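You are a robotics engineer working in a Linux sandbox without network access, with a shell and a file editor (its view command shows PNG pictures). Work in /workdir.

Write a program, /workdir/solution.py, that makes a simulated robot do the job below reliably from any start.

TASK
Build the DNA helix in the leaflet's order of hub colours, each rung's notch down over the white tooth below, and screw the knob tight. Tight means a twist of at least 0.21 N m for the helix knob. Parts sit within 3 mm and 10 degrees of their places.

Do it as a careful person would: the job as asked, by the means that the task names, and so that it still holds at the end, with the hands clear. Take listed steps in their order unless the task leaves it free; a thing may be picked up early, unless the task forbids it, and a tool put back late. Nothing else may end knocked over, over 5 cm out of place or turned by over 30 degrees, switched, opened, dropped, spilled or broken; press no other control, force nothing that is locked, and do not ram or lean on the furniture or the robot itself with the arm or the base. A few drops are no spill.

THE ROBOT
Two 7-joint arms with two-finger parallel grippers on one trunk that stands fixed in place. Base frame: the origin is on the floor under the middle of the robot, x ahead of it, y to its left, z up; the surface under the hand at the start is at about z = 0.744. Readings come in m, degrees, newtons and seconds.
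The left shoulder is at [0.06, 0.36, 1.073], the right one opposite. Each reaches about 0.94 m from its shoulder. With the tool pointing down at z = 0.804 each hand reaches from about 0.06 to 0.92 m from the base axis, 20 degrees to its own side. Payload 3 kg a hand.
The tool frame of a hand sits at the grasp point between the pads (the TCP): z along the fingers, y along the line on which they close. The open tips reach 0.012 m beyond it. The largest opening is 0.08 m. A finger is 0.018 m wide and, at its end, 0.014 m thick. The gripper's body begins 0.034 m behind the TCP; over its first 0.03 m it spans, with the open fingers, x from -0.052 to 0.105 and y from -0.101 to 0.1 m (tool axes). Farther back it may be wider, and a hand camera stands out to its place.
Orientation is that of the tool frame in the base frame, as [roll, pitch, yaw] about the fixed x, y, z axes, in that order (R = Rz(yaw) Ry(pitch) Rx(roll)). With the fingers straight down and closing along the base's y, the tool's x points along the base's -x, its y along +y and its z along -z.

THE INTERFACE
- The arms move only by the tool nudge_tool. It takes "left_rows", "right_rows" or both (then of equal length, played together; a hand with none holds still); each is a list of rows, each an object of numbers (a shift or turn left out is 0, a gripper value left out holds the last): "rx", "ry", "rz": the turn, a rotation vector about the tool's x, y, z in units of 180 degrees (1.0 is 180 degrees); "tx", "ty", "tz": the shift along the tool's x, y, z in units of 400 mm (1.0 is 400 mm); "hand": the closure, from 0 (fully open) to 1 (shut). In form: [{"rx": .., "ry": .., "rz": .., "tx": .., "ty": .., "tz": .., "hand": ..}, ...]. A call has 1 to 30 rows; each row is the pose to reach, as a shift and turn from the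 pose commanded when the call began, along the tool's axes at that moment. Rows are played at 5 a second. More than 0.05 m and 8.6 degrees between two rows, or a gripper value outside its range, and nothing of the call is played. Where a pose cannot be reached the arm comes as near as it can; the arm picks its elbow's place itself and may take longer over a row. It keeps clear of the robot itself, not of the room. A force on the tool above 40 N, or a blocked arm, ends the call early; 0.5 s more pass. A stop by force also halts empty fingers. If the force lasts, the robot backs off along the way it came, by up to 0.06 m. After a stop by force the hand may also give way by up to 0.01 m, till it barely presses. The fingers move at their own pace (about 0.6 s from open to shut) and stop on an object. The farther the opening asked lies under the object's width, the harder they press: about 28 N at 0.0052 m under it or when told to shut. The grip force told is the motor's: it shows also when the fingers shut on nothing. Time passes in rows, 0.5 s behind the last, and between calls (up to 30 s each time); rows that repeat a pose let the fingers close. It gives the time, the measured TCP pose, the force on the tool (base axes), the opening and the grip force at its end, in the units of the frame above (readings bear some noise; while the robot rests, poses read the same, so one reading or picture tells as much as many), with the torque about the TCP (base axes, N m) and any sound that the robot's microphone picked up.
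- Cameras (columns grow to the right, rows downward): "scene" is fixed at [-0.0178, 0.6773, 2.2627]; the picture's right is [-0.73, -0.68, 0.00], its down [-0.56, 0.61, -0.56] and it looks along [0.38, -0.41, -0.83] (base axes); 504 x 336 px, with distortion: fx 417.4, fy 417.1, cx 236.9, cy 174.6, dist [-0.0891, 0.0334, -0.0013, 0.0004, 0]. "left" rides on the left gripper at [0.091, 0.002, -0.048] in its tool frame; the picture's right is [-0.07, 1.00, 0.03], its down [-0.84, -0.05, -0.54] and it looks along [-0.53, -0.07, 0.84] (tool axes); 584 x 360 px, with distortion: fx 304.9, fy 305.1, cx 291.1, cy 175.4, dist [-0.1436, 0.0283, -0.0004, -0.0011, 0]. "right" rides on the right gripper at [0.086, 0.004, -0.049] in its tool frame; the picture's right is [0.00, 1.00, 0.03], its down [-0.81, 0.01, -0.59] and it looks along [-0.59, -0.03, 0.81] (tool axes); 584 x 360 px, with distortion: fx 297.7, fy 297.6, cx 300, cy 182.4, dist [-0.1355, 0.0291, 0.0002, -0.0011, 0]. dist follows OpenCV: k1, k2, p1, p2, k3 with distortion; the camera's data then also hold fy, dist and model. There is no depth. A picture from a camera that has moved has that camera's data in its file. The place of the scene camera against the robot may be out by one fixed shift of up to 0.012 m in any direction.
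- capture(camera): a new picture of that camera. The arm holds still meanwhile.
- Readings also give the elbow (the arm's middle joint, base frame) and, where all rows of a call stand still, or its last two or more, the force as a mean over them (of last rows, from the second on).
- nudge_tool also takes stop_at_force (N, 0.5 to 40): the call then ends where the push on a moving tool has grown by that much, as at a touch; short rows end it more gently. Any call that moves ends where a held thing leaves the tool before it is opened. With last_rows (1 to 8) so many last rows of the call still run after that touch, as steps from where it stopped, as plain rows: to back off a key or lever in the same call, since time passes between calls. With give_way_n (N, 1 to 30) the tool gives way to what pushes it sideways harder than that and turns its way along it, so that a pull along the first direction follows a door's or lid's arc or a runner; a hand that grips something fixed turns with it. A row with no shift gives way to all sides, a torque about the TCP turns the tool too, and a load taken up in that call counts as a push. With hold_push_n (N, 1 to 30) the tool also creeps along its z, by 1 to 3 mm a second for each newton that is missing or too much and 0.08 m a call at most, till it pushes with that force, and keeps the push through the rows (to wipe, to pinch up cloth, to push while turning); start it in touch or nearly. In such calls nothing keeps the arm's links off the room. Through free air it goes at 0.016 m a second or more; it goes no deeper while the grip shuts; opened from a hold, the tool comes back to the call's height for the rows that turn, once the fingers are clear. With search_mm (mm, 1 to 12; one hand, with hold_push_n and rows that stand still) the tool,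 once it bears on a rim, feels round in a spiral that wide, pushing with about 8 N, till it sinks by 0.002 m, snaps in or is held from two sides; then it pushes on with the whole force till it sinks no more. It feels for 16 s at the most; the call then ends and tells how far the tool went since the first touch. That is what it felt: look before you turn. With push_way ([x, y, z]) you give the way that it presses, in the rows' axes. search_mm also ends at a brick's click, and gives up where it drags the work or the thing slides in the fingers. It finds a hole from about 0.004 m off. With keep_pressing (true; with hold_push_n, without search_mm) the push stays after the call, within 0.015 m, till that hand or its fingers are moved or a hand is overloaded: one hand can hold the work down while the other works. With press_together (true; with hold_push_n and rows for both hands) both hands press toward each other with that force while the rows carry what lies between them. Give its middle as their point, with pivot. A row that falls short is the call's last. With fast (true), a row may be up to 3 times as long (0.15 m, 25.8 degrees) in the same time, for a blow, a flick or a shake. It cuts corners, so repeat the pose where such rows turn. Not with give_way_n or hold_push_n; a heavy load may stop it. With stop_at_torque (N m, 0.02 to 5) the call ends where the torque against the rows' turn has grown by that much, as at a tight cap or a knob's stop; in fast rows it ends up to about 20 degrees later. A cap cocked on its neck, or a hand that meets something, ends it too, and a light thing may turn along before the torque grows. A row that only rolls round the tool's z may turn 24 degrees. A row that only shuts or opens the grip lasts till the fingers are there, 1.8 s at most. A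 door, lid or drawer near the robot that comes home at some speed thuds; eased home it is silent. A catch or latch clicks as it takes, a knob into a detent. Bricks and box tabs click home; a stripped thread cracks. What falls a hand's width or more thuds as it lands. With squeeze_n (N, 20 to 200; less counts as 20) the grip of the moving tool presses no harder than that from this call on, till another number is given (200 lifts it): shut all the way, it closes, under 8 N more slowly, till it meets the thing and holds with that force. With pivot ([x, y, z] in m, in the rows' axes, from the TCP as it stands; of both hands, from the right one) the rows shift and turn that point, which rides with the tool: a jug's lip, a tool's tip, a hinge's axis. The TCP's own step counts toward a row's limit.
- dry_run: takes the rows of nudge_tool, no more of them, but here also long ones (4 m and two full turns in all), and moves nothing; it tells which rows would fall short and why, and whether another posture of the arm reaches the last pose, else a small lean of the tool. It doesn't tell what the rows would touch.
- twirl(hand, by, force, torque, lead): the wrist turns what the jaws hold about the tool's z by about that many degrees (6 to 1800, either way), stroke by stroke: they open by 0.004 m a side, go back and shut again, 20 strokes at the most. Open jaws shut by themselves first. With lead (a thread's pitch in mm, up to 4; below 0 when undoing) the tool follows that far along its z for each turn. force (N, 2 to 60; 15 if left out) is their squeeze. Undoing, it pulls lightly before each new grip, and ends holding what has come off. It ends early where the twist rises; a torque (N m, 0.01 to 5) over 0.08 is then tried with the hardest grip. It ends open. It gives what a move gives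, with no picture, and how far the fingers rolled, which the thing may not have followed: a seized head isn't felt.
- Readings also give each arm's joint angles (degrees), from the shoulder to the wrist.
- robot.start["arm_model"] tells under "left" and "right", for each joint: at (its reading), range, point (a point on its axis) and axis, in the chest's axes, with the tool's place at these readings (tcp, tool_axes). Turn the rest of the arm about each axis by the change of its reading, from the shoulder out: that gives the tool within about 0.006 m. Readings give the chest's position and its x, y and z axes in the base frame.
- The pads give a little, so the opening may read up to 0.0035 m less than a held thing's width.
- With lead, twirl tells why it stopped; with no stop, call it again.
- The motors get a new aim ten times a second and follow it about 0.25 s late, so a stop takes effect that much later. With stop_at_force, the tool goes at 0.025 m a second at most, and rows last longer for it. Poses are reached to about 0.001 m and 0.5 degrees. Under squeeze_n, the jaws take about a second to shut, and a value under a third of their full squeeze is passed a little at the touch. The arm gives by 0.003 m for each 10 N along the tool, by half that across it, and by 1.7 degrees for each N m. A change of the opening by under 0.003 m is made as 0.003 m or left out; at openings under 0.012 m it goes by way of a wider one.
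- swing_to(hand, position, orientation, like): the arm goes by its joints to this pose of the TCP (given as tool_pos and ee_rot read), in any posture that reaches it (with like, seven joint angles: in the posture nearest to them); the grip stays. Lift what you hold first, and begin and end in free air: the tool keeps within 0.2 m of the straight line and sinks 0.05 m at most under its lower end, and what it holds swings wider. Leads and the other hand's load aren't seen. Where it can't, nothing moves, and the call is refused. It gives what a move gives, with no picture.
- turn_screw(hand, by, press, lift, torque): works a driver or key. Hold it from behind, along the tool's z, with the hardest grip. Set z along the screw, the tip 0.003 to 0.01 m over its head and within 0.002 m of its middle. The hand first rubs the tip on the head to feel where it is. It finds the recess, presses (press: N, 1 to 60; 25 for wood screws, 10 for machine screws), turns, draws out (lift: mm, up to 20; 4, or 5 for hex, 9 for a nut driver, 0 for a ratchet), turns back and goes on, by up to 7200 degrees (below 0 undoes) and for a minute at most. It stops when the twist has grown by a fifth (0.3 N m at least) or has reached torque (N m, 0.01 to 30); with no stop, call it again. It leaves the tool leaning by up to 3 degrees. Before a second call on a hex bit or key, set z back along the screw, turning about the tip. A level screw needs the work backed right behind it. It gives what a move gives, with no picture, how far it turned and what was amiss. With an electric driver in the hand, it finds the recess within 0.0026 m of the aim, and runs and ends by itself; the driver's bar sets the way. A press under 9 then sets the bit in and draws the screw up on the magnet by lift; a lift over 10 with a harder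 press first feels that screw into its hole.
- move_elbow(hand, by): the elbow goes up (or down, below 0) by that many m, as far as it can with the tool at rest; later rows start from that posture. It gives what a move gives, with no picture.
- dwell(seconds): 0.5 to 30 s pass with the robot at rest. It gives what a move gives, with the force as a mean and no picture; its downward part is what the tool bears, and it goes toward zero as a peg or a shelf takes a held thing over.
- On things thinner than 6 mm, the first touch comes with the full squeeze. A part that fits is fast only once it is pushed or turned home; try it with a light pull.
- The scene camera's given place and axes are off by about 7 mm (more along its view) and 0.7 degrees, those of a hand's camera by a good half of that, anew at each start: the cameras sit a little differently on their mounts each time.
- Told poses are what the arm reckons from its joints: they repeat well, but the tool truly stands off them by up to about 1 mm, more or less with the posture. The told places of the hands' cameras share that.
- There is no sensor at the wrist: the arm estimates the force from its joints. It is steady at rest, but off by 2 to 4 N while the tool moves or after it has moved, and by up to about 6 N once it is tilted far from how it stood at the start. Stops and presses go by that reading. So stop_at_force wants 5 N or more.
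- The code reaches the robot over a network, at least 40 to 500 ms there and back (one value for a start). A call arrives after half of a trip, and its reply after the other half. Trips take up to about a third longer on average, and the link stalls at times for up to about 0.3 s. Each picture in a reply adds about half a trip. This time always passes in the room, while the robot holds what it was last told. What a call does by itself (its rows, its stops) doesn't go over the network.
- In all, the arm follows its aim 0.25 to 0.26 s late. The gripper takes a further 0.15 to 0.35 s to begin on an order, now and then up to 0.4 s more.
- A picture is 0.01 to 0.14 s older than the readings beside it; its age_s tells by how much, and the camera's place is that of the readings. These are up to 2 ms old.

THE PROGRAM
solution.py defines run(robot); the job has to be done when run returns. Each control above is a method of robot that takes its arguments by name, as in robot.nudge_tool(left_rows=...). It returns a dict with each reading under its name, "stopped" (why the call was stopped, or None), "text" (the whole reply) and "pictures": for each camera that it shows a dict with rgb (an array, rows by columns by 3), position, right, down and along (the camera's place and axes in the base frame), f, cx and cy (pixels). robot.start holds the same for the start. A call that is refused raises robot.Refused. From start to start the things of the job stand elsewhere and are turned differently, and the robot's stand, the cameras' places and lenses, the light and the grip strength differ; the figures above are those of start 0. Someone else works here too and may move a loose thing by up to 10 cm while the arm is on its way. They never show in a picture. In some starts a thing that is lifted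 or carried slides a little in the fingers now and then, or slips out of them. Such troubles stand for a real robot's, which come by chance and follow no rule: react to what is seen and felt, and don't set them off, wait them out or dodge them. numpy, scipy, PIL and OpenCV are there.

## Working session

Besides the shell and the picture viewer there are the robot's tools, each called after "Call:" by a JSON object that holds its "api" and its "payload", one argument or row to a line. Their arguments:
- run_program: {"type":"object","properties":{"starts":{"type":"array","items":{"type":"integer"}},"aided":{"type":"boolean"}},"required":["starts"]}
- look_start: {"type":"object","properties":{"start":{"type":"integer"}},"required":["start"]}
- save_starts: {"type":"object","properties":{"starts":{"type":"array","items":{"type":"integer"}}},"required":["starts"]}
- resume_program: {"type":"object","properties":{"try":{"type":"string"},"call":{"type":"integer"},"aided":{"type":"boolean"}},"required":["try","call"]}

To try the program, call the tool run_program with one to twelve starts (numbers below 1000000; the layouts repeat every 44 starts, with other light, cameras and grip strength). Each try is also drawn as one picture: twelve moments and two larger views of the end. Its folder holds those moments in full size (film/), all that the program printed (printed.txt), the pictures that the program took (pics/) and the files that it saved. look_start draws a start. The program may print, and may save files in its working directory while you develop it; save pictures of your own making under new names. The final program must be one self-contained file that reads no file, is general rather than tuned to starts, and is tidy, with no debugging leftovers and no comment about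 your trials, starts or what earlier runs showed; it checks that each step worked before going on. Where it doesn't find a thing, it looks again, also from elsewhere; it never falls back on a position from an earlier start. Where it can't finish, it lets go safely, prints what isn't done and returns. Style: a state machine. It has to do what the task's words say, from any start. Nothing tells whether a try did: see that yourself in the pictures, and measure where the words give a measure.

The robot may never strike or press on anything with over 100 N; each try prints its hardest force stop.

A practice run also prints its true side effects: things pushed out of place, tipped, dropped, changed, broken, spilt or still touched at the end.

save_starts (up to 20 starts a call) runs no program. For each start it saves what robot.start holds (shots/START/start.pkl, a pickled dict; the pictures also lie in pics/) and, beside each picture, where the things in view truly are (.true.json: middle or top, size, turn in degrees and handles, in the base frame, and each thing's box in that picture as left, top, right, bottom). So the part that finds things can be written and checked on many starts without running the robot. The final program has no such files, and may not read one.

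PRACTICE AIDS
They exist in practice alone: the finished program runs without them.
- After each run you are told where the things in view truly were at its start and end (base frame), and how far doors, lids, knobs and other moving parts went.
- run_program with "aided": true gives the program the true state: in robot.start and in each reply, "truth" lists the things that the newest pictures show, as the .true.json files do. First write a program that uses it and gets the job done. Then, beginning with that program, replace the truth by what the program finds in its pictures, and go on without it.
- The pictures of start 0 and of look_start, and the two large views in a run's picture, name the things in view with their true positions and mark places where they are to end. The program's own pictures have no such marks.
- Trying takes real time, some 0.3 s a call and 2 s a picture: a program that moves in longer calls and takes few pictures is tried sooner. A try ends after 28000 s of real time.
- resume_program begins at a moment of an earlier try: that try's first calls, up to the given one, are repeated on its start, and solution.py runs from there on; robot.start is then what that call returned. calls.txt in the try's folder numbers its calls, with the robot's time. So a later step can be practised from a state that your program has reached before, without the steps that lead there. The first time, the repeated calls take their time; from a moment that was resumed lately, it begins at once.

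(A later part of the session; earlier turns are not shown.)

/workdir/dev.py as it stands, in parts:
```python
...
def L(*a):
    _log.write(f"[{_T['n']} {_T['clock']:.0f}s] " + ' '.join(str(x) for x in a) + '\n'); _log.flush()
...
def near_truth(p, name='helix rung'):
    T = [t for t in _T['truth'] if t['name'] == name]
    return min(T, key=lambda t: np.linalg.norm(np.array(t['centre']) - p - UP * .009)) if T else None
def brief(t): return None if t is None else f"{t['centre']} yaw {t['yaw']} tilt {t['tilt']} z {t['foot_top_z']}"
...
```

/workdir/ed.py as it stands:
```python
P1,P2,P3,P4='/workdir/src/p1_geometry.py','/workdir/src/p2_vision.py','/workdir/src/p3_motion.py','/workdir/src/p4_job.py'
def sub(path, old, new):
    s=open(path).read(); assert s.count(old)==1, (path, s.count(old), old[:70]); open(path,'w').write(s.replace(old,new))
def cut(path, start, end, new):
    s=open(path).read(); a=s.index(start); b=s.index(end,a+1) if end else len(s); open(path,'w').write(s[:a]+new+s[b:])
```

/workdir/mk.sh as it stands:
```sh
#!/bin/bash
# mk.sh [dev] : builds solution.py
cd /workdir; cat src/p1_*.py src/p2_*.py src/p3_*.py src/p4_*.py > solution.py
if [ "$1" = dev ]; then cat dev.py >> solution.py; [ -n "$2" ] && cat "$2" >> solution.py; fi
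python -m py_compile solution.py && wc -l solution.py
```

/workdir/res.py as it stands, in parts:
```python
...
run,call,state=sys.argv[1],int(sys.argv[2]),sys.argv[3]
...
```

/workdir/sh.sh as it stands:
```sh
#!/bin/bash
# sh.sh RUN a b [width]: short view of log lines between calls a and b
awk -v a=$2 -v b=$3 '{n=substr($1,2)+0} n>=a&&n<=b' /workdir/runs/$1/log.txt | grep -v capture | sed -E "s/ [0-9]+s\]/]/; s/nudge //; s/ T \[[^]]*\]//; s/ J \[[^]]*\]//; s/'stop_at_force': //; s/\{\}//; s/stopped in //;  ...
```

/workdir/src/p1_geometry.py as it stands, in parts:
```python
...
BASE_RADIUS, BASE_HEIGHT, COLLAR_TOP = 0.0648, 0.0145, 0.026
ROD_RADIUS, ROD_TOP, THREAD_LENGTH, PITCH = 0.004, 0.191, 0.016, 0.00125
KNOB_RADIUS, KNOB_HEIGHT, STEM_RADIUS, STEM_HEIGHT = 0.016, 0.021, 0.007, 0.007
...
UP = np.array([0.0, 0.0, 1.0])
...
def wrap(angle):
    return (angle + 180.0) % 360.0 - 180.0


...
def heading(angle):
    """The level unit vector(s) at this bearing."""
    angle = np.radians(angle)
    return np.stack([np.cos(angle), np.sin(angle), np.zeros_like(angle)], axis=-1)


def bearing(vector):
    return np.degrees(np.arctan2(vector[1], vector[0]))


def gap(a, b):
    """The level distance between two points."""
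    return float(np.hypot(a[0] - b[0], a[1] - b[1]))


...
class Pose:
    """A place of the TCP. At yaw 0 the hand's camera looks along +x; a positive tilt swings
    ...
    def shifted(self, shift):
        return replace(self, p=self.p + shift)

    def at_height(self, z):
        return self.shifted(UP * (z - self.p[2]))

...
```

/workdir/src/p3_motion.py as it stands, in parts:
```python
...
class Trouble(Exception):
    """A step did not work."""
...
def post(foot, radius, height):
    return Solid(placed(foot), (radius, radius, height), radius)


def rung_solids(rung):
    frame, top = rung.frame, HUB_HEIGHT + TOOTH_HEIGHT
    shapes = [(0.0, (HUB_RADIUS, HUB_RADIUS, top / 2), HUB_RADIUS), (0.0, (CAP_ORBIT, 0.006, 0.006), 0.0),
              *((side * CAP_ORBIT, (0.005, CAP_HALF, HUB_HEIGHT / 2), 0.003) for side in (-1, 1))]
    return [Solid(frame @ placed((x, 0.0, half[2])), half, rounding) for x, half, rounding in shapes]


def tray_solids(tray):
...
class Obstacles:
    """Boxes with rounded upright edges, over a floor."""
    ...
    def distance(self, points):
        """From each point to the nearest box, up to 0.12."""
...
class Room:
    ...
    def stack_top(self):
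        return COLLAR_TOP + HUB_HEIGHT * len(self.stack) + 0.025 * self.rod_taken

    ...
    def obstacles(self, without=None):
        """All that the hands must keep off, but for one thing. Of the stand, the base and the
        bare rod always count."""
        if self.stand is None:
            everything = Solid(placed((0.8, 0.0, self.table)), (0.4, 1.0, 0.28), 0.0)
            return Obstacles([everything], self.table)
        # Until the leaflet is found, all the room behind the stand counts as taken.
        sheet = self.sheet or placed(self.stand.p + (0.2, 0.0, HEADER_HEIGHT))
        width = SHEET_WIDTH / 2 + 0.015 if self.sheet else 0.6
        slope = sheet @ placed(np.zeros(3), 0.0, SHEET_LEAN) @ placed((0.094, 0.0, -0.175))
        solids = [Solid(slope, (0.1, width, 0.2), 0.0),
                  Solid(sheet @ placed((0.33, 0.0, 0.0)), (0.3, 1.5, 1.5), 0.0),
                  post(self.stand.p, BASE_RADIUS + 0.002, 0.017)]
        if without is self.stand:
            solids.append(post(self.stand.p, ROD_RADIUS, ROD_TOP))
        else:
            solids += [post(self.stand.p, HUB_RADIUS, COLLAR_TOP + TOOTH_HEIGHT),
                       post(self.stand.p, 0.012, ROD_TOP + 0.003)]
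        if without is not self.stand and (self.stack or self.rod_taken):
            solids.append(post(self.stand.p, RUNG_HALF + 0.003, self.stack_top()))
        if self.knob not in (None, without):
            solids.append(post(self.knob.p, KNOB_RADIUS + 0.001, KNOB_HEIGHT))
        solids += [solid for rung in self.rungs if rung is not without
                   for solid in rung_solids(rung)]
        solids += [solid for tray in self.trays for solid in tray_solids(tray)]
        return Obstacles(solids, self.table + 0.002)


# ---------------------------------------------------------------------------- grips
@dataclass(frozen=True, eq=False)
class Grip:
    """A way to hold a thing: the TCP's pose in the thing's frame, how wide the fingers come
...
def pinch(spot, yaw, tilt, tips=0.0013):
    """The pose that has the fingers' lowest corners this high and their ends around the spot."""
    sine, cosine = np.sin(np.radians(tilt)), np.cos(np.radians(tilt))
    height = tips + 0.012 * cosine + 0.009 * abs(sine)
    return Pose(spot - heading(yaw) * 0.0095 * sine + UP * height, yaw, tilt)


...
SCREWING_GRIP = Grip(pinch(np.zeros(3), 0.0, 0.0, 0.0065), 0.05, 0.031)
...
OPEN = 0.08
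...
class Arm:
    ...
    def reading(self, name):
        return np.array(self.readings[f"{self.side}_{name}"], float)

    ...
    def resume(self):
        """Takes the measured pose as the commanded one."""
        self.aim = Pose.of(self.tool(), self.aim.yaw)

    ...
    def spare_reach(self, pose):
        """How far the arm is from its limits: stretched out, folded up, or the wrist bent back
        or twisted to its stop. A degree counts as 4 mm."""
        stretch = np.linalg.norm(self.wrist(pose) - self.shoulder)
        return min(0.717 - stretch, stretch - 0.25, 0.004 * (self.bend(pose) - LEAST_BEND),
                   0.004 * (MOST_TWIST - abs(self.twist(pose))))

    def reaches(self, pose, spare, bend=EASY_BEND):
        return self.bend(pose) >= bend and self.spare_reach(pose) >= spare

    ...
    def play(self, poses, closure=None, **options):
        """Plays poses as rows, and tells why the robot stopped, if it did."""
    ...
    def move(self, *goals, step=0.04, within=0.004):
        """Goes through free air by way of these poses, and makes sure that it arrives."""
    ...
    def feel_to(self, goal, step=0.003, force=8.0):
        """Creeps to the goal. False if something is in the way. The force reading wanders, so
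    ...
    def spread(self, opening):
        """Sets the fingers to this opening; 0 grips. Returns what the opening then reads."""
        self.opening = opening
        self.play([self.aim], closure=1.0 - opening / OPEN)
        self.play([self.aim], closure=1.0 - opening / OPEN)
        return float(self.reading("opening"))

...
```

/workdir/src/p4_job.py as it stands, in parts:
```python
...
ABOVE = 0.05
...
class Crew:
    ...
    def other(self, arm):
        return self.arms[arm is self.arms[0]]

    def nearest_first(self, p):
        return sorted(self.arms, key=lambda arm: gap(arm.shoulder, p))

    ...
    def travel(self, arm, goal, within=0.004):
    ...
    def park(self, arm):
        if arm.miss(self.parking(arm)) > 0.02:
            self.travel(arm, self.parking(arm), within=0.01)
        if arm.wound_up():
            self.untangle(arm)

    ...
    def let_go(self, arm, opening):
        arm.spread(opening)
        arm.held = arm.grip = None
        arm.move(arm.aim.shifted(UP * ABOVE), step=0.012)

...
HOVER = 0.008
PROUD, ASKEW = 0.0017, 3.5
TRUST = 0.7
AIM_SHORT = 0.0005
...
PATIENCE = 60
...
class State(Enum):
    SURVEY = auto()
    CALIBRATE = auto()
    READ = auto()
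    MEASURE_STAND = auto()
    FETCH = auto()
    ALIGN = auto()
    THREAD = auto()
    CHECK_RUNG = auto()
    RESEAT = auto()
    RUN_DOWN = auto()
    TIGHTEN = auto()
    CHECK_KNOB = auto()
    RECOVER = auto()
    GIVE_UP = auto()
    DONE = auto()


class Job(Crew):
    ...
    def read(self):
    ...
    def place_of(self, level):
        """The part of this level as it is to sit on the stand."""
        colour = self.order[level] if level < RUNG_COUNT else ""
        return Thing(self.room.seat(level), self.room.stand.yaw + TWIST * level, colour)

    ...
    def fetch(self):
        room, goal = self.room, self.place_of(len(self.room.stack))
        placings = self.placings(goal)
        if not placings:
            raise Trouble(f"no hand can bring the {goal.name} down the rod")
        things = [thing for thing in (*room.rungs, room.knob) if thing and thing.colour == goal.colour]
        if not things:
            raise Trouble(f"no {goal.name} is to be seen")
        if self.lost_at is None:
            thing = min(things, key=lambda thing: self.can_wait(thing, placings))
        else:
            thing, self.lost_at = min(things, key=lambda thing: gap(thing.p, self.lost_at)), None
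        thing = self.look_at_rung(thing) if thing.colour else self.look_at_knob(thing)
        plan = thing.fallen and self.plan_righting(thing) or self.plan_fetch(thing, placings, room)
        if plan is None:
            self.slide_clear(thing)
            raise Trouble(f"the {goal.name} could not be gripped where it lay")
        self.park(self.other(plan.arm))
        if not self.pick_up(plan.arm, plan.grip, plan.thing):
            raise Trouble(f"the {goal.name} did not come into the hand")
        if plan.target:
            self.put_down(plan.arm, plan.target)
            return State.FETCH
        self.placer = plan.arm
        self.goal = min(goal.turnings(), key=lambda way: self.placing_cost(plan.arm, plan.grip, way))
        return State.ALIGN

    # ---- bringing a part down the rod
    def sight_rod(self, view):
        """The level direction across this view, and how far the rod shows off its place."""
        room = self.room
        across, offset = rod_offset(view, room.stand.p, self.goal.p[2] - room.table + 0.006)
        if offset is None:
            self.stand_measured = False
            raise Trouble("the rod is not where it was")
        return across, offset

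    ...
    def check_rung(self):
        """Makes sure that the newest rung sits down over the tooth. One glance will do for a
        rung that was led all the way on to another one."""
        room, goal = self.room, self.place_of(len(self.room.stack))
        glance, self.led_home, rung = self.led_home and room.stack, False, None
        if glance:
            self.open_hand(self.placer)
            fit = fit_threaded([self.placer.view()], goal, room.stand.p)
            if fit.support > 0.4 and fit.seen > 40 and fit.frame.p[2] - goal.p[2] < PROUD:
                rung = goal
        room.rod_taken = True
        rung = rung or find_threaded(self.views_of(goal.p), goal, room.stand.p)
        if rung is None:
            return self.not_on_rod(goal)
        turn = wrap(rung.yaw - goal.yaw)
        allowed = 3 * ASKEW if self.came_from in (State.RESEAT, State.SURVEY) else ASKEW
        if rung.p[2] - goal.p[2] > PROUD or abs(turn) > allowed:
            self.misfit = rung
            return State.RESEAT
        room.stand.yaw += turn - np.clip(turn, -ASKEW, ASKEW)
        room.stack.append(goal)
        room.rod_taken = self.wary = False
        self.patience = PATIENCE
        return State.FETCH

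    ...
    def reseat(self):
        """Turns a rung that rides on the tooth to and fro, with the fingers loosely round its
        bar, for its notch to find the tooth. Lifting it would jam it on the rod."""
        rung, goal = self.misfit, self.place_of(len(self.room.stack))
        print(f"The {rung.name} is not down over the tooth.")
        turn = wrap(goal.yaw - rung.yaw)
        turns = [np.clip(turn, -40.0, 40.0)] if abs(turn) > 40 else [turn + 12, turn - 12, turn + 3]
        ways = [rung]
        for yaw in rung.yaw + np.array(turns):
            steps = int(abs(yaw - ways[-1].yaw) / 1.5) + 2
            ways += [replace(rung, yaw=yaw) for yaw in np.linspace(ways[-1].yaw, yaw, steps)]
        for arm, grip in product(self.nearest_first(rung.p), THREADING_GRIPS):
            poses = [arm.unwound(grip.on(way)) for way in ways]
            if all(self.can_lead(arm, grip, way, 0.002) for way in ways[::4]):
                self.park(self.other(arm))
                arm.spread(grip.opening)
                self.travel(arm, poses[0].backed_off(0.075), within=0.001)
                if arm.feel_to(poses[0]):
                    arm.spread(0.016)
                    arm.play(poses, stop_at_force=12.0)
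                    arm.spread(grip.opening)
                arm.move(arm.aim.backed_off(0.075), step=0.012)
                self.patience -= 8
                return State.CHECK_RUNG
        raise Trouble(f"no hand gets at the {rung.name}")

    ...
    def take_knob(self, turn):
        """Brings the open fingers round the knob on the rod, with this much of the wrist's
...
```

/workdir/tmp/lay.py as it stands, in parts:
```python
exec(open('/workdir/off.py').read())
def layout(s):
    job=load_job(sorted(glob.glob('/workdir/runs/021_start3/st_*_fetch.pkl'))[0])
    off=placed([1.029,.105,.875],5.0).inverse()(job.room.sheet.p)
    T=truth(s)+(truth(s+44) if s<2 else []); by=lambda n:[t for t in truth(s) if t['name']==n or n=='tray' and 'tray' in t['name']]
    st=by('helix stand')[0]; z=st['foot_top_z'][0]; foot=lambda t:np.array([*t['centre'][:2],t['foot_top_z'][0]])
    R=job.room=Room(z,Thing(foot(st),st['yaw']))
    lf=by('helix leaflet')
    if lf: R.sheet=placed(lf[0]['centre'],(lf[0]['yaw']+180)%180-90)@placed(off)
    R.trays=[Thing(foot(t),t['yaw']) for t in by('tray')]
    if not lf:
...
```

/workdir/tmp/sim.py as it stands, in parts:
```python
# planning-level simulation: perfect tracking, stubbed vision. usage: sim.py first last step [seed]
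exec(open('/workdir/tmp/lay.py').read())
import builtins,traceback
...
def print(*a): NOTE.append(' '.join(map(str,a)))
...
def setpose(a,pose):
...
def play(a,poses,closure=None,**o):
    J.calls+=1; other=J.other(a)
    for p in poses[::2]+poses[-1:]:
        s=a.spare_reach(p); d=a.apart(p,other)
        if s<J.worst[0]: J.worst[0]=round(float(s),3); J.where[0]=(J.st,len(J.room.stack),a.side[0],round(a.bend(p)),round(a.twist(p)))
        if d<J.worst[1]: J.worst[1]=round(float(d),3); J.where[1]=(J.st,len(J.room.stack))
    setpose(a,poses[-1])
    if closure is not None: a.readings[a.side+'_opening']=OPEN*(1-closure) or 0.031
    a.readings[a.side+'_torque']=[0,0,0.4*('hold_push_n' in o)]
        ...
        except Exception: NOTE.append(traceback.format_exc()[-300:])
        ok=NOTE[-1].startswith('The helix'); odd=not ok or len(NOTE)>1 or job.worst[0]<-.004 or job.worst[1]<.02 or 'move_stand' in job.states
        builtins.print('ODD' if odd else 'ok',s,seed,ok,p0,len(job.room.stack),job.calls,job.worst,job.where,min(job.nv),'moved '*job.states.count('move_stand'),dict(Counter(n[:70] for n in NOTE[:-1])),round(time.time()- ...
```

```bash
cd /workdir && python - <<'E'
import sys; sys.path.insert(0,'/workdir')
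from ed import *
sub(P4,'''        allowed = 3 * ASKEW if self.came_from in (State.RESEAT, State.SURVEY) else ASKEW
        if rung.p[2] - goal.p[2] > PROUD or abs(turn) > allowed:
''','''        if rung.p[2] - goal.p[2] > PROUD or abs(turn) > (3 * ASKEW if self.misfit else ASKEW):
''')
sub(P4,'''        room.rod_taken = self.wary = False
        self.patience = PATIENCE
''','''        room.rod_taken = self.wary = False
        self.misfit, self.patience = None, PATIENCE
''')
sub(P4,'''        """Makes sure that the newest rung sits down over the tooth. One glance will do for a
        rung that was led all the way on to another one."""''','''        """Makes sure that the newest rung sits down over the tooth. One glance will do for a
        rung that was led all the way on to another one. A rung that stays askew after it was
        turned shows where the tooth truly is."""''')
cut(P4,'''        """Turns a rung that rides on the tooth''','''        ways = [rung]''','''        """Turns a rung to its place with the fingers loosely round its bar; one that rides on
        the tooth goes to and fro, for its notch to find it. Lifting would jam it on the rod."""
        rung, goal = self.misfit, self.place_of(len(self.room.stack))
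        print(f"The {rung.name} does not yet sit right.")
        turn = np.clip(wrap(goal.yaw - rung.yaw), -40.0, 40.0)
        turns = [turn + np.copysign(SLACK, turn)]
        if abs(turn) < 40.0 and rung.p[2] - goal.p[2] > PROUD:
            turns = [turn + 12, turn - 12, turn + SLACK]
''')
sub(P4,'PROUD, ASKEW = 0.0017, 3.5\n','PROUD, ASKEW, SLACK = 0.0017, 3.5, 3.0\n')
# B
sub(P4,'''    FETCH = auto()
''','''    FETCH = auto()
    DRAW_NEAR = auto()
''')
sub(P4,'''        if not placings:
            raise Trouble(f"no hand can bring the {goal.name} down the rod")
''','''        if not placings or self.spare_over(room.stand.p) < 0.0:
            return State.DRAW_NEAR
''')
sub(P4,'''    # ---- bringing a part down the rod
''','''    def spare_over(self, foot):
        """How much reach the nearer arm has to spare over the knob, if the stand is there."""
        arm = self.nearest_first(foot)[0]
        top = foot + SCREWING_GRIP.local.p + UP * (ROD_TOP + ABOVE)
        return arm.spare_reach(Pose(top, bearing(top - arm.shoulder)))

    def draw_near(self):
        """Takes a stand that is out of reach by its rod, and sets it a little nearer."""
        room, arm = self.room, self.nearest_first(self.room.stand.p)[0]
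        outward, others = bearing(room.stand.p - arm.shoulder), Obstacles(room.loose_solids(), 0.0)
        feet = [room.stand.p - heading(outward + turn) * way
                for way in (0.04, 0.025, 0.012) for turn in range(-75, 76, 15)]
        foot = max((foot for foot in feet if others.distance(foot[None])[0] > BASE_RADIUS + 0.004),
                   key=self.spare_over, default=None)
        poses = [pinch(room.stand.p, outward, tilt, max(ROD_TOP - 0.025, room.stack_top() + 0.004))
                 for tilt in (20.0, 30.0, 40.0)]
        pose = next((pose for pose in poses if arm.reaches(pose.shifted(UP * ABOVE), 0.01)), None)
        if foot is None or pose is None:
            raise Trouble("the stand is out of reach")
        self.park(self.other(arm))
        arm.spread(0.03)
        self.travel(arm, pose.shifted(UP * ABOVE), within=0.001)
        if arm.feel_to(pose) and abs(arm.spread(0.0) - 2 * ROD_RADIUS) < 0.0035:
            target, self.stand_measured = pose.shifted(foot - room.stand.p), False
            arm.move(pose.shifted(UP * 0.005), target.shifted(UP * 0.005), step=0.003)
            arm.feel_to(target, step=0.001)
            room.stand.p = foot
        self.let_go(arm, 0.03)
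        self.patience -= 8
        return State.SURVEY

    # ---- bringing a part down the rod
''')
cut(P3,'''        if self.knob not in (None, without):''','''

# ---------------------------------------------------------------------------- grips''','''        return Obstacles(solids + self.loose_solids(without), self.table + 0.002)

    def loose_solids(self, without=None):
        solids = [solid for tray in self.trays for solid in tray_solids(tray)]
        solids += [solid for rung in self.rungs if rung is not without
                   for solid in rung_solids(rung)]
        if self.knob not in (None, without):
            solids.append(post(self.knob.p, KNOB_RADIUS + 0.001, KNOB_HEIGHT))
        return solids
''')
s=open('/workdir/tmp/sim.py').read()
s=s.replace("    setpose(a,poses[-1])\n","""    if 'push_way' in o:
        t=min([*J.room.rungs,J.room.knob],key=lambda t:gap(t.p,a.aim.p)); t.p=t.p+(poses[-1].p-a.aim.p)*(1,1,0)
    setpose(a,poses[-1])
""").replace("or 0.031","or (0.008 if J.st=='draw_near' else 0.031)").replace('move_stand','draw_near').replace("job.worst[0]<-.004","job.worst[0]<-.017")
open('/workdir/tmp/sim.py','w').write(s)
E
ls runs/035_start38/st_* | head -12 | xargs -n1 basename | tr '\n' ' '; python res.py 035_start38 $(ls runs/035_start38/st_*fetch.pkl | head -1 | sed -E 's/.*st_0*([0-9]+)_.*/\1/') fetch
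```

```text
st_0002_survey.pkl st_0014_calibrate.pkl st_0069_survey.pkl st_0081_read.pkl st_0088_survey.pkl st_0100_measure_stand.pkl st_0120_recover.pkl st_0123_survey.pkl st_0137_measure_stand.pkl st_0161_fetch.pkl st_0195_fetch.pkl st_0224_align.pkl 2483 solution.py
035_start38 161
```

```bash
cd /workdir && cat > tmp/x1.py <<'E'
def _go(job):
    for _ in range(2):
        job.draw_near(); L('STAND', brief(near_truth(np.zeros(3), 'helix stand')), job.room.stand.p)
    for a in job.arms: job.park(a)
E
python res.py 035_start38 161 fetch tmp/x1.py
```

```text
2487 solution.py
035_start38 161
```

Call:
{"api": "resume_program", "payload": {
  "try": "035_start38",
  "call": 161,
  "aided": true
}}

```text
start 38: the program ran to its end; ended at 310 s after 28 calls; force stops 0; side effects: none; picture: runs/036_start38/film.png
truly, at the start (base frame, m): helix stand middle [0.726, 0.007, 0.84], turned -48.0 degrees; helix rung middle [0.757, -0.21, 0.758], turned 80.0 degrees; helix rung middle [0.647, 0.322, 0.758], turned 121.0 degrees; helix rung middle [0.705, -0.343, 0.758], turned -91.0 degrees; helix rung middle [0.823, -0.181, 0.758], turned 107.0 degrees; helix rung middle [0.741, 0.182, 0.758], turned 119.0 degrees; helix rung middle [0.792, -0.353, 0.758], turned -90.0 degrees; helix rung middle [0.716, 0.327, 0.758], turned 97.0 degrees; helix rung middle [0.812, 0.202, 0.758], turned 95.0 degrees; helix rung middle [0.684, 0.165, 0.758], turned 114.0 degrees; helix rung middle [0.692, -0.207, 0.758], turned -92.0 degrees; helix knob middle [0.847, -0.281, 0.759], turned -93.0 degrees; right rung tray middle [0.782, -0.263, 0.753], turned -85.0 degrees; left rung tray middle [0.733, 0.254, 0.753], turned -77.0 degrees
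truly, at the end (base frame, m): helix stand middle [0.817, -0.018, 0.84], turned -47.0 degrees; helix rung middle [0.757, -0.21, 0.758], turned 80.0 degrees; helix rung middle [0.647, 0.322, 0.758], turned 121.0 degrees; helix rung middle [0.705, -0.343, 0.758], turned -91.0 degrees; helix rung middle [0.823, -0.181, 0.758], turned 107.0 degrees; helix rung middle [0.741, 0.182, 0.758], turned 119.0 degrees; helix rung middle [0.792, -0.353, 0.758], turned -90.0 degrees; helix rung middle [0.716, 0.327, 0.758], turned 97.0 degrees; helix rung middle [0.812, 0.202, 0.758], turned 95.0 degrees; helix rung middle [0.684, 0.165, 0.758], turned 114.0 degrees; helix rung middle [0.692, -0.207, 0.758], turned -92.0 degrees; helix knob middle [0.847, -0.281, 0.759], turned -93.0 degrees
calls 189 clock 309.6
```

```bash
cd /workdir && ./sh.sh 036_start38 161 178 170
```

```text
[161] STATE draw_near level 0
[162] r 1 [0.8142,-0.1027,0.8871] [179.9,20.3,-85.6] F [0.9,0.5,-3.5] op 0.0301 
[163] r 1 [0.8142,-0.1027,0.8871] [179.9,20.3,-85.6] F [0.9,0.6,-3.5] op 0.0301 
[164] r 14 [0.8144,-0.0193,0.9761] [-180.0,19.9,-155.6] F [-0.5,0.5,-0.6] op 0.0301 
[165] r 18 {8.0} [0.8141,-0.0197,0.9264] [-180.0,20.0,-155.6] F [-0.3,-0.2,-0.8] op 0.0301 
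[166] r 1 [0.8145,-0.0202,0.9266] [-180.0,20.0,-155.6] F [1.1,-2.7,-1.1] op 0.0078 
[167] r 1 [0.8145,-0.0202,0.9266] [-180.0,20.0,-155.6] F [1.1,-2.9,-1.0] op 0.0078 
[168] r 17 [0.7795,-0.0346,0.9351] [180.0,20.7,-155.4] F [4.7,2.3,2.0] op 0.0078 
[169] r 2 [0.7795,-0.0347,0.9351] [180.0,20.7,-155.4] F [4.7,2.2,2.2] op 0.0078 
[170] r 3 [0.7786,-0.0358,0.9351] [179.8,20.5,-155.8] F [5.8,2.4,7.3] op 0.0078 
[171] r 2 [0.7786,-0.0359,0.9351] [179.8,20.5,-155.8] F [5.7,2.4,7.4] op 0.0078 
[172] r 3 [0.7789,-0.0355,0.9351] [180.0,20.1,-155.7] F [6.2,2.6,13.9] op 0.0078 
[173] r 2 [0.7789,-0.0354,0.9351] [180.0,20.1,-155.7] F [6.4,2.6,13.8] op 0.0078 
[174] r 11 {8.0} [0.7802,-0.0346,0.9349] [-179.8,20.7,-155.7] F [4.1,2.0,-4.5] op 0.0078 STOP row 9 force on the tool changed by as much as was asked; the 
[175] r 1 [0.7797,-0.0341,0.935] [-179.8,20.7,-155.7] F [0.3,1.0,-0.9] op 0.0298 
[176] r 1 [0.7797,-0.0343,0.9347] [-179.8,20.7,-155.7] F [0.3,1.1,-0.8] op 0.0298 
[177] r 6 [0.7798,-0.0364,0.9846] [-179.8,20.7,-155.7] F [0.6,-0.9,-2.5] op 0.0298 
[177] STAND [0.817,-0.018,0.84] yaw -47.0 tilt 0 z [0.745,0.936] [ 0.7813 -0.035 0.7454]
[177] STATE draw_near level 0
[178] r 1 [0.7798,-0.0364,0.9844] [-179.8,20.7,-155.7] F [0.5,-1.0,-2.5] op 0.0298 
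```

```bash
cd /workdir && python - <<'E'
import sys; sys.path.insert(0,'/workdir')
from ed import *
cut(P4,'''            target, self.stand_measured = pose''','''        self.let_go(arm, 0.03)''','''            lifted = pose.shifted(UP * 0.014)
            arm.move(lifted, step=0.003, within=0.008)
            arm.feel_to(lifted.shifted(foot - room.stand.p))
            arm.feel_to(arm.aim.at_height(pose.p[2]), step=0.001, force=30.0)
            room.stand.p, self.stand_measured = foot, False
''')
E
python res.py 035_start38 161 fetch tmp/x1.py
```

```text
2488 solution.py
035_start38 161
```

Call:
{"api": "resume_program", "payload": {
  "try": "035_start38",
  "call": 161,
  "aided": true
}}

```text
start 38: the program ran to its end; ended at 317 s after 27 calls; force stops 0; side effects: none; picture: runs/037_start38/film.png
truly, at the start (base frame, m): helix stand middle [0.726, 0.007, 0.84], turned -48.0 degrees; helix rung middle [0.757, -0.21, 0.758], turned 80.0 degrees; helix rung middle [0.647, 0.322, 0.758], turned 121.0 degrees; helix rung middle [0.705, -0.343, 0.758], turned -91.0 degrees; helix rung middle [0.823, -0.181, 0.758], turned 107.0 degrees; helix rung middle [0.741, 0.182, 0.758], turned 119.0 degrees; helix rung middle [0.792, -0.353, 0.758], turned -90.0 degrees; helix rung middle [0.716, 0.327, 0.758], turned 97.0 degrees; helix rung middle [0.812, 0.202, 0.758], turned 95.0 degrees; helix rung middle [0.684, 0.165, 0.758], turned 114.0 degrees; helix rung middle [0.692, -0.207, 0.758], turned -92.0 degrees; helix knob middle [0.847, -0.281, 0.759], turned -93.0 degrees; right rung tray middle [0.782, -0.263, 0.753], turned -85.0 degrees; left rung tray middle [0.733, 0.254, 0.753], turned -77.0 degrees
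truly, at the end (base frame, m): helix stand middle [0.743, -0.041, 0.84], turned -48.0 degrees; helix rung middle [0.757, -0.21, 0.758], turned 80.0 degrees; helix rung middle [0.647, 0.322, 0.758], turned 121.0 degrees; helix rung middle [0.705, -0.343, 0.758], turned -91.0 degrees; helix rung middle [0.823, -0.181, 0.758], turned 107.0 degrees; helix rung middle [0.741, 0.182, 0.758], turned 119.0 degrees; helix rung middle [0.792, -0.353, 0.758], turned -90.0 degrees; helix rung middle [0.716, 0.327, 0.758], turned 97.0 degrees; helix rung middle [0.812, 0.202, 0.758], turned 95.0 degrees; helix rung middle [0.684, 0.165, 0.758], turned 114.0 degrees; helix rung middle [0.692, -0.207, 0.758], turned -92.0 degrees; helix knob middle [0.847, -0.281, 0.759], turned -93.0 degrees
calls 188 clock 317.2
```

```bash
cd /workdir && ./sh.sh 037_start38 165 190 150
```

```text
[165] r 18 {8.0} [0.814,-0.0195,0.9262] [-180.0,20.0,-155.6] F [-0.3,-0.2,-0.8] op 0.0301 
[166] r 1 [0.8144,-0.0203,0.9265] [-180.0,20.0,-155.6] F [1.1,-2.7,-1.1] op 0.0078 
[167] r 1 [0.8144,-0.0203,0.9265] [-180.0,20.0,-155.6] F [1.1,-2.9,-1.0] op 0.0078 
[168] r 6 [0.814,-0.0193,0.9407] [179.8,20.0,-155.5] F [0.2,0.4,-15.8] op 0.0078 
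[169] r 15 {8.0} [0.7776,-0.0363,0.9405] [179.9,20.0,-155.5] F [0.8,-0.2,-15.2] op 0.0078 
[170] r 16 {30.0} [0.7778,-0.036,0.9269] [179.9,20.0,-155.5] F [1.6,-0.2,-13.2] op 0.0078 
[171] r 1 [0.778,-0.036,0.9264] [179.9,20.0,-155.5] F [0.3,0.1,-0.2] op 0.0298 
[172] r 1 [0.778,-0.036,0.9266] [179.9,20.0,-155.5] F [0.4,0.2,-0.3] op 0.0298 
[173] r 6 [0.7775,-0.0359,0.977] [179.9,20.0,-155.5] F [0.8,0.1,-3.1] op 0.0298 
[173] STAND [0.782,-0.033,0.84] yaw -48.0 tilt 0 z [0.745,0.936] [ 0.7813 -0.035 0.7454]
[173] STATE draw_near level 0
[174] r 1 [0.7774,-0.036,0.9766] [179.9,20.0,-155.5] F [0.8,0.0,-3.1] op 0.0298 
[175] r 1 [0.7774,-0.036,0.9767] [179.9,20.0,-155.5] F [0.9,0.2,-3.1] op 0.0298 
[176] r 2 [0.7774,-0.036,0.9767] [179.9,20.0,-155.5] F [0.8,0.0,-3.0] op 0.0298 
[177] r 2 [0.7774,-0.036,0.9767] [179.9,20.0,-155.5] F [0.8,0.1,-3.0] op 0.0298 
[178] r 2 [0.7787,-0.0371,0.9756] [179.9,20.0,-156.0] F [0.6,0.4,-2.2] op 0.0298 
[179] r 18 {8.0} [0.7789,-0.0371,0.9255] [179.9,20.1,-156.0] F [0.6,-0.4,-1.3] op 0.0298 
[180] r 1 [0.7785,-0.0352,0.9259] [179.9,20.0,-155.9] F [-0.5,1.3,-1.1] op 0.0078 
[181] r 1 [0.7785,-0.0352,0.9259] [179.9,20.0,-155.9] F [-0.5,1.3,-0.7] op 0.0078 
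[182] r 6 [0.7788,-0.0365,0.9383] [179.9,19.9,-156.0] F [-0.5,1.4,-15.5] op 0.0078 
[183] r 15 {8.0} [0.7393,-0.043,0.9395] [179.9,19.9,-156.0] F [1.4,0.0,-16.3] op 0.0078 
[184] r 16 {30.0} [0.7399,-0.0432,0.9258] [179.9,19.9,-156.0] F [-0.1,0.1,-10.8] op 0.0078 
[185] r 1 [0.7397,-0.043,0.9256] [179.9,19.9,-156.0] F [1.6,0.7,-1.8] op 0.0298 
[186] r 1 [0.7395,-0.043,0.9253] [179.9,19.9,-156.0] F [1.6,0.8,-1.8] op 0.0298 
[187] r 6 [0.7395,-0.0429,0.9754] [179.9,19.9,-156.0] F [1.8,0.4,-2.1] op 0.0298 
[187] STAND [0.743,-0.041,0.84] yaw -48.0 tilt 0 z [0.745,0.936] [ 0.7418 -0.0415 0.7454]
[188] r 15 [0.3798,-0.4503,1.0739] [179.7,0.0,179.9] F [0.9,1.8,-2.0] op 0.0298 
[188] END cpu 0 MB 98
```

```bash
cd /workdir && python - <<'E'
import sys; sys.path.insert(0,'/workdir')
from ed import *
sub(P4,'arm.feel_to(arm.aim.at_height(pose.p[2]), step=0.001, force=30.0)','arm.feel_to(arm.aim.at_height(pose.p[2] - 0.004), step=0.001, force=30.0)')
E
export OMP_NUM_THREADS=1 OPENBLAS_NUM_THREADS=1; (nohup python tmp/sim.py 0 44 2 1 0 2 3 > tmp/sim0.txt 2>&1 &); (nohup python tmp/sim.py 1 44 2 1 0 2 3 > tmp/sim1.txt 2>&1 &)
cat > tmp/k1.py <<'E'
import sys,re,glob,numpy as np
for d in sorted(sum([glob.glob(f'/workdir/runs/{r}*') for r in sys.argv[1:]],[])):
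    S=open(d+'/log.txt').read().split('STATE tighten')[1:]
    for s in S[:2]:
        s=s.split('STATE')[0]; idle=[];R=[]
        for l in s.split('\n'):
            m=re.search(r"nudge \w 3 (\{.*?\}) (\[.*?\]) (\[.*?\]) F (\[.*?\]) T (\[.*?\]) op (\S+) J \[.*?\]\s+(\[.*\])",l)
            if m:
                if 'hold' in m[1]: R.append((eval(m[5])[2],*(eval(m[7])+[0,0])[:2],eval(m[4])[2]))
                else: idle.append(eval(m[5])[2])
        if not R: continue
        R=np.array(R); w=lambda a:-((a-a[0]+180)%360-180)
        print(d.split('/')[-1],re.findall(r'twist \[(.*?)\]',s)[0].replace('np.float64','')[-22:-14],' '.join(f"{100*(t-np.mean(idle)):.0f}/{k:.0f}"+(f"/{b:.0f}" if b else '') for t,k,b in zip(R[:,0],w(R[:,1]),w(R[:,2])))[-150:])
E
python tmp/k1.py 034 035
```

```text
034_start20 (0.1270 -20/-0 4/5 8/10 21/15 12/20 3/25 12/30 10/35 25/40 -11/45 -10/50 1/55 -9/60 5/64 5/70 -7/75 11/80 -3/85 -4/89 -2/94 -5/100 5/104 -3/109 13/114
034_start20 , (0.169 16/-0 7/5 6/10 4/15 6/20 3/25 -5/30 3/35 -6/40 -1/45 4/50 18/55 7/60 7/65 8/70 11/74 7/80 3/84 9/90 4/94 19/99 10/104 11/107 29/110
034_start21 (0.3970 4/-0 0/5 -17/10 13/15 8/20 14/25 16/30 22/35 27/39 23/43 29/45 29/47 34/51 13/53 13/55 0/55 20/56 36/60 56/64 45/67
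034_start22 (0.3212 8/-0 21/2 31/3 10/3 30/6/1 49/11/1 40/14/2
034_start28 (0.1345 -4/-0 -9/5 -9/10 -0/15 6/20 -7/25 7/30 1/35 -5/41 3/45 15/50 7/55 -15/60 -5/63 -5/69 -13/74 -14/79 8/84 26/89 11/94 9/99 2/104 9/109 13/114
034_start28 33333333 11/-0 13/4 14/9 10/13 23/17 13/22 23/27 25/31 33/35 49/39
034_start29 (0.1704 -4/-0 -13/5 -2/10 11/15 2/20 -4/25 4/30 8/35 11/40 5/45 2/50 8/55 11/60 7/65 9/70 4/75 5/80 -0/86 4/90 10/96 17/101 20/106 23/111 7/116
034_start29 66666666 -6/-0 -4/5 2/10 1/15 -0/19 13/24 6/29 15/34 4/39 15/44 15/48 19/53 14/58 20/62 25/67 28/71 38/75 20/79 21/83 37/88 62/92
034_start31  -0/-0 5/5 6/10 4/15 9/20 7/25 3/30 18/35 20/39 14/44 15/49 21/53 28/55 24/59 30/64 26/68 27/69 26/69 34/69 24/69 36/70 30/73
034_start33 (0.0533 -7/-0 -10/5 -16/10 -9/15 -11/20 -8/25 -2/30 -6/34 -3/40 1/44 -1/49 2/54 8/59 7/64 4/69 -1/74 -2/79 -5/84 0/89 3/94 0/99 1/104 8/109 9/114
034_start33  (0.2362 -0/-0 1/5 -12/10 -11/15 -10/20 -7/22 -6/27 -1/32 -4/37 1/42 1/47 3/52 3/57 7/62 5/58 4/62 12/68 14/73 15/77 28/82 24/87 25/92 18/94 13/96
035_start107 (0.1237 -6/-0 3/5 -3/10 -8/15 -6/20 -3/25 -4/30 -5/35 -2/40 1/44 8/49 12/54 2/59 -6/64 1/68 0/74 -2/79 -3/83 3/89 6/94 0/98 11/103 17/108 21/113
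035_start107  (0.3108 22/-0 20/4/1 25/8/1 40/12/1 39/17/1
035_start125  44/-0 49/-0 56/3
035_start26 (0.0745 -12/-0 1/5 -8/10 7/15 -2/20 -3/25 -4/30 2/35 -2/40 5/45 14/50 6/55 3/60 -1/65 4/70 3/75 7/80 -2/85 7/90 2/95 15/100 3/105 -8/110 -5/115
035_start26  (0.1191 4/-0 -5/6 -10/10 2/16 2/20 6/25 -1/30 3/35 1/40 -0/45 3/50 1/55 13/60 17/65 -7/70 -10/75 -5/80 8/85 4/90 12/95 7/99 15/104 11/109 16/114
035_start34 (0.1908 12/-0 13/-0 8/-0 2/-0 -10/1 21/1 13/2 27/2 14/2 19/2 12/2 1/2
035_start34  (0.2437 29/-0 27/-0 21/-0 19/-0 10/-0 20/-0 32/1/1 28/1/1 17/1/1 18/1/1 24/1/1 17/3/2 -2/3/2
035_start36 (0.02625 -1/-0 -8/5 4/10 9/15 4/20 -10/25 -13/30 -2/35 0/40 -7/45 1/49 1/54 2/59 3/65 4/69 -15/74 -13/79 -2/84 -2/89 -11/94 3/99 0/104 -5/109 -11/114
035_start36 00000000 2/-0 -2/5 -2/10 4/15 5/20 -6/25 2/30 14/35 8/40 1/45 2/50 5/55 1/60 2/65 13/70 12/75 3/80 6/85 13/90 15/96 18/100 11/105 24/111 13/116
035_start39 (0.3645 -2/-0 -0/5 -2/9 7/14 16/19 18/24 27/29 29/34 31/39 59/42
035_start41 (0.3708 23/-0 11/-0 29/5 13/8 31/12 32/15 22/15 29/16 24/16 31/16 20/16 11/17/1 41/19/2 42/22/3 55/27/3
035_start43 (0.3262 11/-0 -5/5 -8/10 -16/15 2/20 7/25 0/30 11/35 6/40 16/45 9/50 17/55 21/60 22/64 21/69 39/73 35/77 35/79
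035_start99 (0.3058 28/-0 28/5 31/5 20/5 18/6 20/6 19/6 24/6 39/6 27/7 20/7 37/7
```

```bash
cd /workdir && python - <<'E'
import re,glob,numpy as np
for d in ['035_start34','035_start99','035_start41','035_start43','034_start31']:
    s=open('/workdir/runs/'+d+'/log.txt').read().split('STATE tighten')[1].split('STATE')[0]
    print(d,[round(100*eval(m[1])[2]) for m in re.finditer(r"nudge \w 3 \{\} .* T (\[.*?\]) op",s)], re.findall(r"10.0\} .* op (\S+)",s)[:14])
E
grep -E "STATE|knobgap|twist|rundown" runs/035_start34/log.txt | tail -22 | cut -c1-150
```

```text
035_start34 [5, 2, -3, -6, 2, -2, -9, 6, -5, 3, 5, 3, -1, -2, 7, 1, -1, 3, -5, 6, 2, 4, 13, 12] ['0.0308', '0.0311', '0.0315', '0.0315', '0.0311', '0.0304', '0.0304', '0.0304', '0.0308', '0.0308', '0.0311', '0.0315', '0.0315']
035_start99 [2, 12, 11, 8, 16, 15, 8, 3, 20, 8, 2, 8, 17, 13, -2, 4, 8, 2, 20, 10, 22, -2, 17, -2] ['0.0304', '0.0304', '0.0307', '0.0309', '0.0312', '0.0315', '0.0312', '0.0307', '0.0304', '0.0302', '0.0304', '0.0307', '0.0309']
035_start41 [16, 11, 8, 9, 5, 5, 5, 9, 9, 19, 15, 8, 9, 12, 8, -18, 11, 4, 6, 5, -6, 0, 0, -2] ['0.0308', '0.0303', '0.0302', '0.0303', '0.0304', '0.0305', '0.0307', '0.0312', '0.0315', '0.0316', '0.0314', '0.0309', '0.0305', '0.0303']
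035_start43 [20, 26, 14, 19, 3, 16, 11, 6, 5, 21, 10, 7, 1, -6, -5, -8, 11, 7, 9, 6, 10, -11, 8, 9] ['0.0307', '0.0307', '0.0307', '0.0307', '0.0307', '0.0307', '0.0307', '0.0307', '0.0307', '0.0307', '0.0307', '0.0307', '0.0307', '0.0307']
034_start31 [15, 7, 15, 7, 6, 6, 4, 10, 17, 1, 0, 7, 7, 6, 4, 14, 11, 6, 6, 5, 1, 12, 5, 2] ['0.0312', '0.0312', '0.0312', '0.0312', '0.0312', '0.0312', '0.0312', '0.0312', '0.0312', '0.0312', '0.0312', '0.0312', '0.0312', '0.0312']
[971 1446s] STATE fetch level 10
[1004 1496s] STATE align level 10
[1014 1512s] STATE thread level 10
[1021 1521s] STATE check_knob level 10
[1039 1547s] knobgap 8.01 State.RUN_DOWN [0.59, -0.068, 0.927] yaw -34.0 tilt 0 z [0.917, 0.938]
[1039 1547s] STATE run_down level 10
[1055 1765s] rundown [0.591, -0.067, 0.92] yaw -57.0 tilt 0 z [0.909, 0.93] [0.591, -0.067, 0.829] yaw -167.0 tilt 0 z [0.734, 0.925]
[1055 1765s] STATE check_knob level 10
[1074 1793s] knobgap -0.2 State.TIGHTEN [0.591, -0.067, 0.92] yaw -57.0 tilt 0 z [0.909, 0.93]
[1074 1793s] STATE tighten level 10
[1129 1865s] twist [np.float64(0.19083333333333333)] [0.591, -0.067, 0.92] yaw -59.0 tilt 0 z [0.909, 0.93] [0.591, -0.067, 0.829] yaw -167.0 tilt 0 z
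[1129 1865s] STATE check_knob level 10
[1145 1889s] knobgap -0.22 State.TIGHTEN [0.591, -0.067, 0.92] yaw -59.0 tilt 0 z [0.909, 0.93]
[1145 1889s] STATE tighten level 10
[1201 1963s] twist [np.float64(0.19083333333333333), np.float64(0.24375000000000002)] [0.591, -0.065, 0.92] yaw -63.0 tilt 0 z [0.909, 0.93] [0.591, -
[1201 1963s] STATE check_knob level 10
[1218 1988s] knobgap -0.09 State.TIGHTEN [0.591, -0.065, 0.92] yaw -63.0 tilt 0 z [0.909, 0.93]
[1218 1988s] STATE tighten level 10
[1274 2061s] twist [np.float64(0.19083333333333333), np.float64(0.24375000000000002), np.float64(0.2316666666666667)] [0.591, -0.065, 0.92] yaw -65.0 
[1274 2061s] STATE check_knob level 10
[1290 2087s] PRINT The helix is built, and the knob took a twist of 0.24 N m.
[1290 2087s] knobgap -0.0 State.DONE [0.591, -0.065, 0.92] yaw -65.0 tilt 0 z [0.909, 0.93]
```

```bash
cd /workdir && ./sh.sh 035_start34 1046 1054 260 | grep -E "twirl|TEXT" | cut -c1-330; cat > tmp/x2.py <<'E'
def _go(job):
    _T['state']='tighten'
    arm, pose = job.take_knob(0.0)
    def yaws(): return [t['yaw'] for n in ('helix knob', 'helix stand') for t in _T['truth'] if t['name'] == n]
    def stroke(tag, n, d, **o):
        out=[]
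        for _ in range(n):
            arm.play([replace(arm.aim, yaw=arm.aim.yaw - d)] * 3, **o)
            out.append((round(100*float(arm.reading("torque")[2])), *yaws()))
        L('RES', tag, 'grip', arm.reading('grasp_force'), ' '.join('%d/%d/%d' % x for x in out))
    stroke('idle+', 12, 5.0); stroke('idle-', 12, -5.0)
    arm.spread(0.0); stroke('more', 16, 5.0); stroke('undo', 32, -5.0); stroke('redo', 36, 5.0)
    arm.spread(0.05); arm.resume(); arm.move(pose); arm.spread(0.0); stroke('p4', 16, 5.0, hold_push_n=4.0)
    arm.spread(0.05); arm.resume(); arm.move(pose)
    arm.call('twirl', hand=arm.side, by=180, lead=1.25, force=60, torque=0.3); L('RES twirl', yaws())
    arm.resume(); job.let_go(arm, OPEN)
E
python res.py 035_start34 1074 tighten tmp/x2.py
```

```text
[1049] twirl r 0 {'hand': 'right','by': 1440.0,'lead': 1.25,'force': 8} [0.59,-0.0674,0.9336] [179.6,0.2,133.1] F [-0.3,1.4,0.7] op 0.0476 
[1049] TEXT fingers rolled: 1020.0 | strokes: 7
[1050] twirl r 0 {'hand': 'right','by': 1345.696235153107,'lead': 1.25,'force': 8} [0.5901,-0.0677,0.9313] [-179.7,0.8,132.2] F [2.1,0.5,0.8] op 0.0473 
[1050] TEXT fingers rolled: 900.0 | strokes: 6
[1051] twirl r 0 {'hand': 'right','by': 445.69623515310695,'lead': 1.25,'force': 8} [0.5901,-0.0674,0.931] [178.9,-0.3,-36.4] F [0.4,1.0,1.4] op 0.0473 STOP it turns too hard,or the strokes slip,at about 0.49 N m 
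[1051] TEXT fingers rolled: 266.0 | strokes: 6 | stopped: it turns too hard,or the strokes slip,at about 0.49 N m
[1052] twirl r 0 {'hand': 'right','by': 85.69623515310695,'lead': 1.25,'force': 8} [0.5898,-0.0664,0.931] [179.6,-0.2,-44.7] F [0.7,-0.8,1.3] op 0.0465 STOP it turns too hard,or the strokes slip,at about 0.42 N m 
[1052] TEXT fingers rolled: 36.0 | strokes: 4 | stopped: it turns too hard,or the strokes slip,at about 0.42 N m
2500 solution.py
035_start34 1074
```

Call:
{"api": "resume_program", "payload": {
  "try": "035_start34",
  "call": 1074,
  "aided": true
}}

```text
start 34: the program ran to its end; ended at 1985 s after 146 calls; force stops 0; side effects: none; picture: runs/038_start34/film.png
truly, at the start (base frame, m): helix stand middle [0.59, -0.068, 0.829], turned -165.0 degrees; helix rung middle [0.739, 0.226, 0.747], turned 160.0 degrees; helix rung middle [0.641, 0.26, 0.747], turned 58.0 degrees; helix rung middle [0.58, -0.261, 0.747], turned 85.0 degrees; helix rung middle [0.619, -0.401, 0.747], turned 107.0 degrees; helix rung middle [0.71, 0.056, 0.747], turned -114.0 degrees; helix rung middle [0.648, -0.254, 0.747], turned 77.0 degrees; helix rung middle [0.555, -0.398, 0.747], turned -91.0 degrees; helix rung middle [0.639, 0.106, 0.747], turned -126.0 degrees; helix rung middle [0.716, -0.269, 0.747], turned 89.0 degrees; helix rung middle [0.591, 0.131, 0.747], turned 55.0 degrees; helix knob middle [0.73, -0.457, 0.748], turned -176.0 degrees; left rung tray middle [0.678, 0.166, 0.742], turned -115.0 degrees; right rung tray middle [0.639, -0.334, 0.742], turned -91.0 degrees; helix leaflet middle [0.901, -0.104, 0.866], turned -98.0 degrees
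truly, at the end (base frame, m): helix stand middle [0.591, -0.067, 0.829], turned -168.0 degrees; helix rung middle [0.591, -0.067, 0.844], turned 20.0 degrees; helix rung middle [0.591, -0.067, 0.874], turned 94.0 degrees; helix rung middle [0.591, -0.067, 0.799], turned -96.0 degrees; helix rung middle [0.591, -0.067, 0.814], turned -55.0 degrees; helix rung middle [0.591, -0.067, 0.829], turned -14.0 degrees; helix rung middle [0.591, -0.067, 0.769], turned -167.0 degrees; helix rung middle [0.591, -0.067, 0.859], turned 56.0 degrees; helix rung middle [0.591, -0.068, 0.784], turned -131.0 degrees; helix rung middle [0.591, -0.067, 0.889], turned 128.0 degrees; helix rung middle [0.591, -0.067, 0.904], turned 164.0 degrees; helix knob middle [0.591, -0.067, 0.92], turned -61.0 degrees; helix leaflet middle [0.901, -0.104, 0.866], turned -98.0 degrees; left rung tray middle [0.678, 0.166, 0.742], turned -115.0 degrees; right rung tray middle [0.639, -0.334, 0.742], turned -91.0 degrees
calls 1220 clock 1984.5
```

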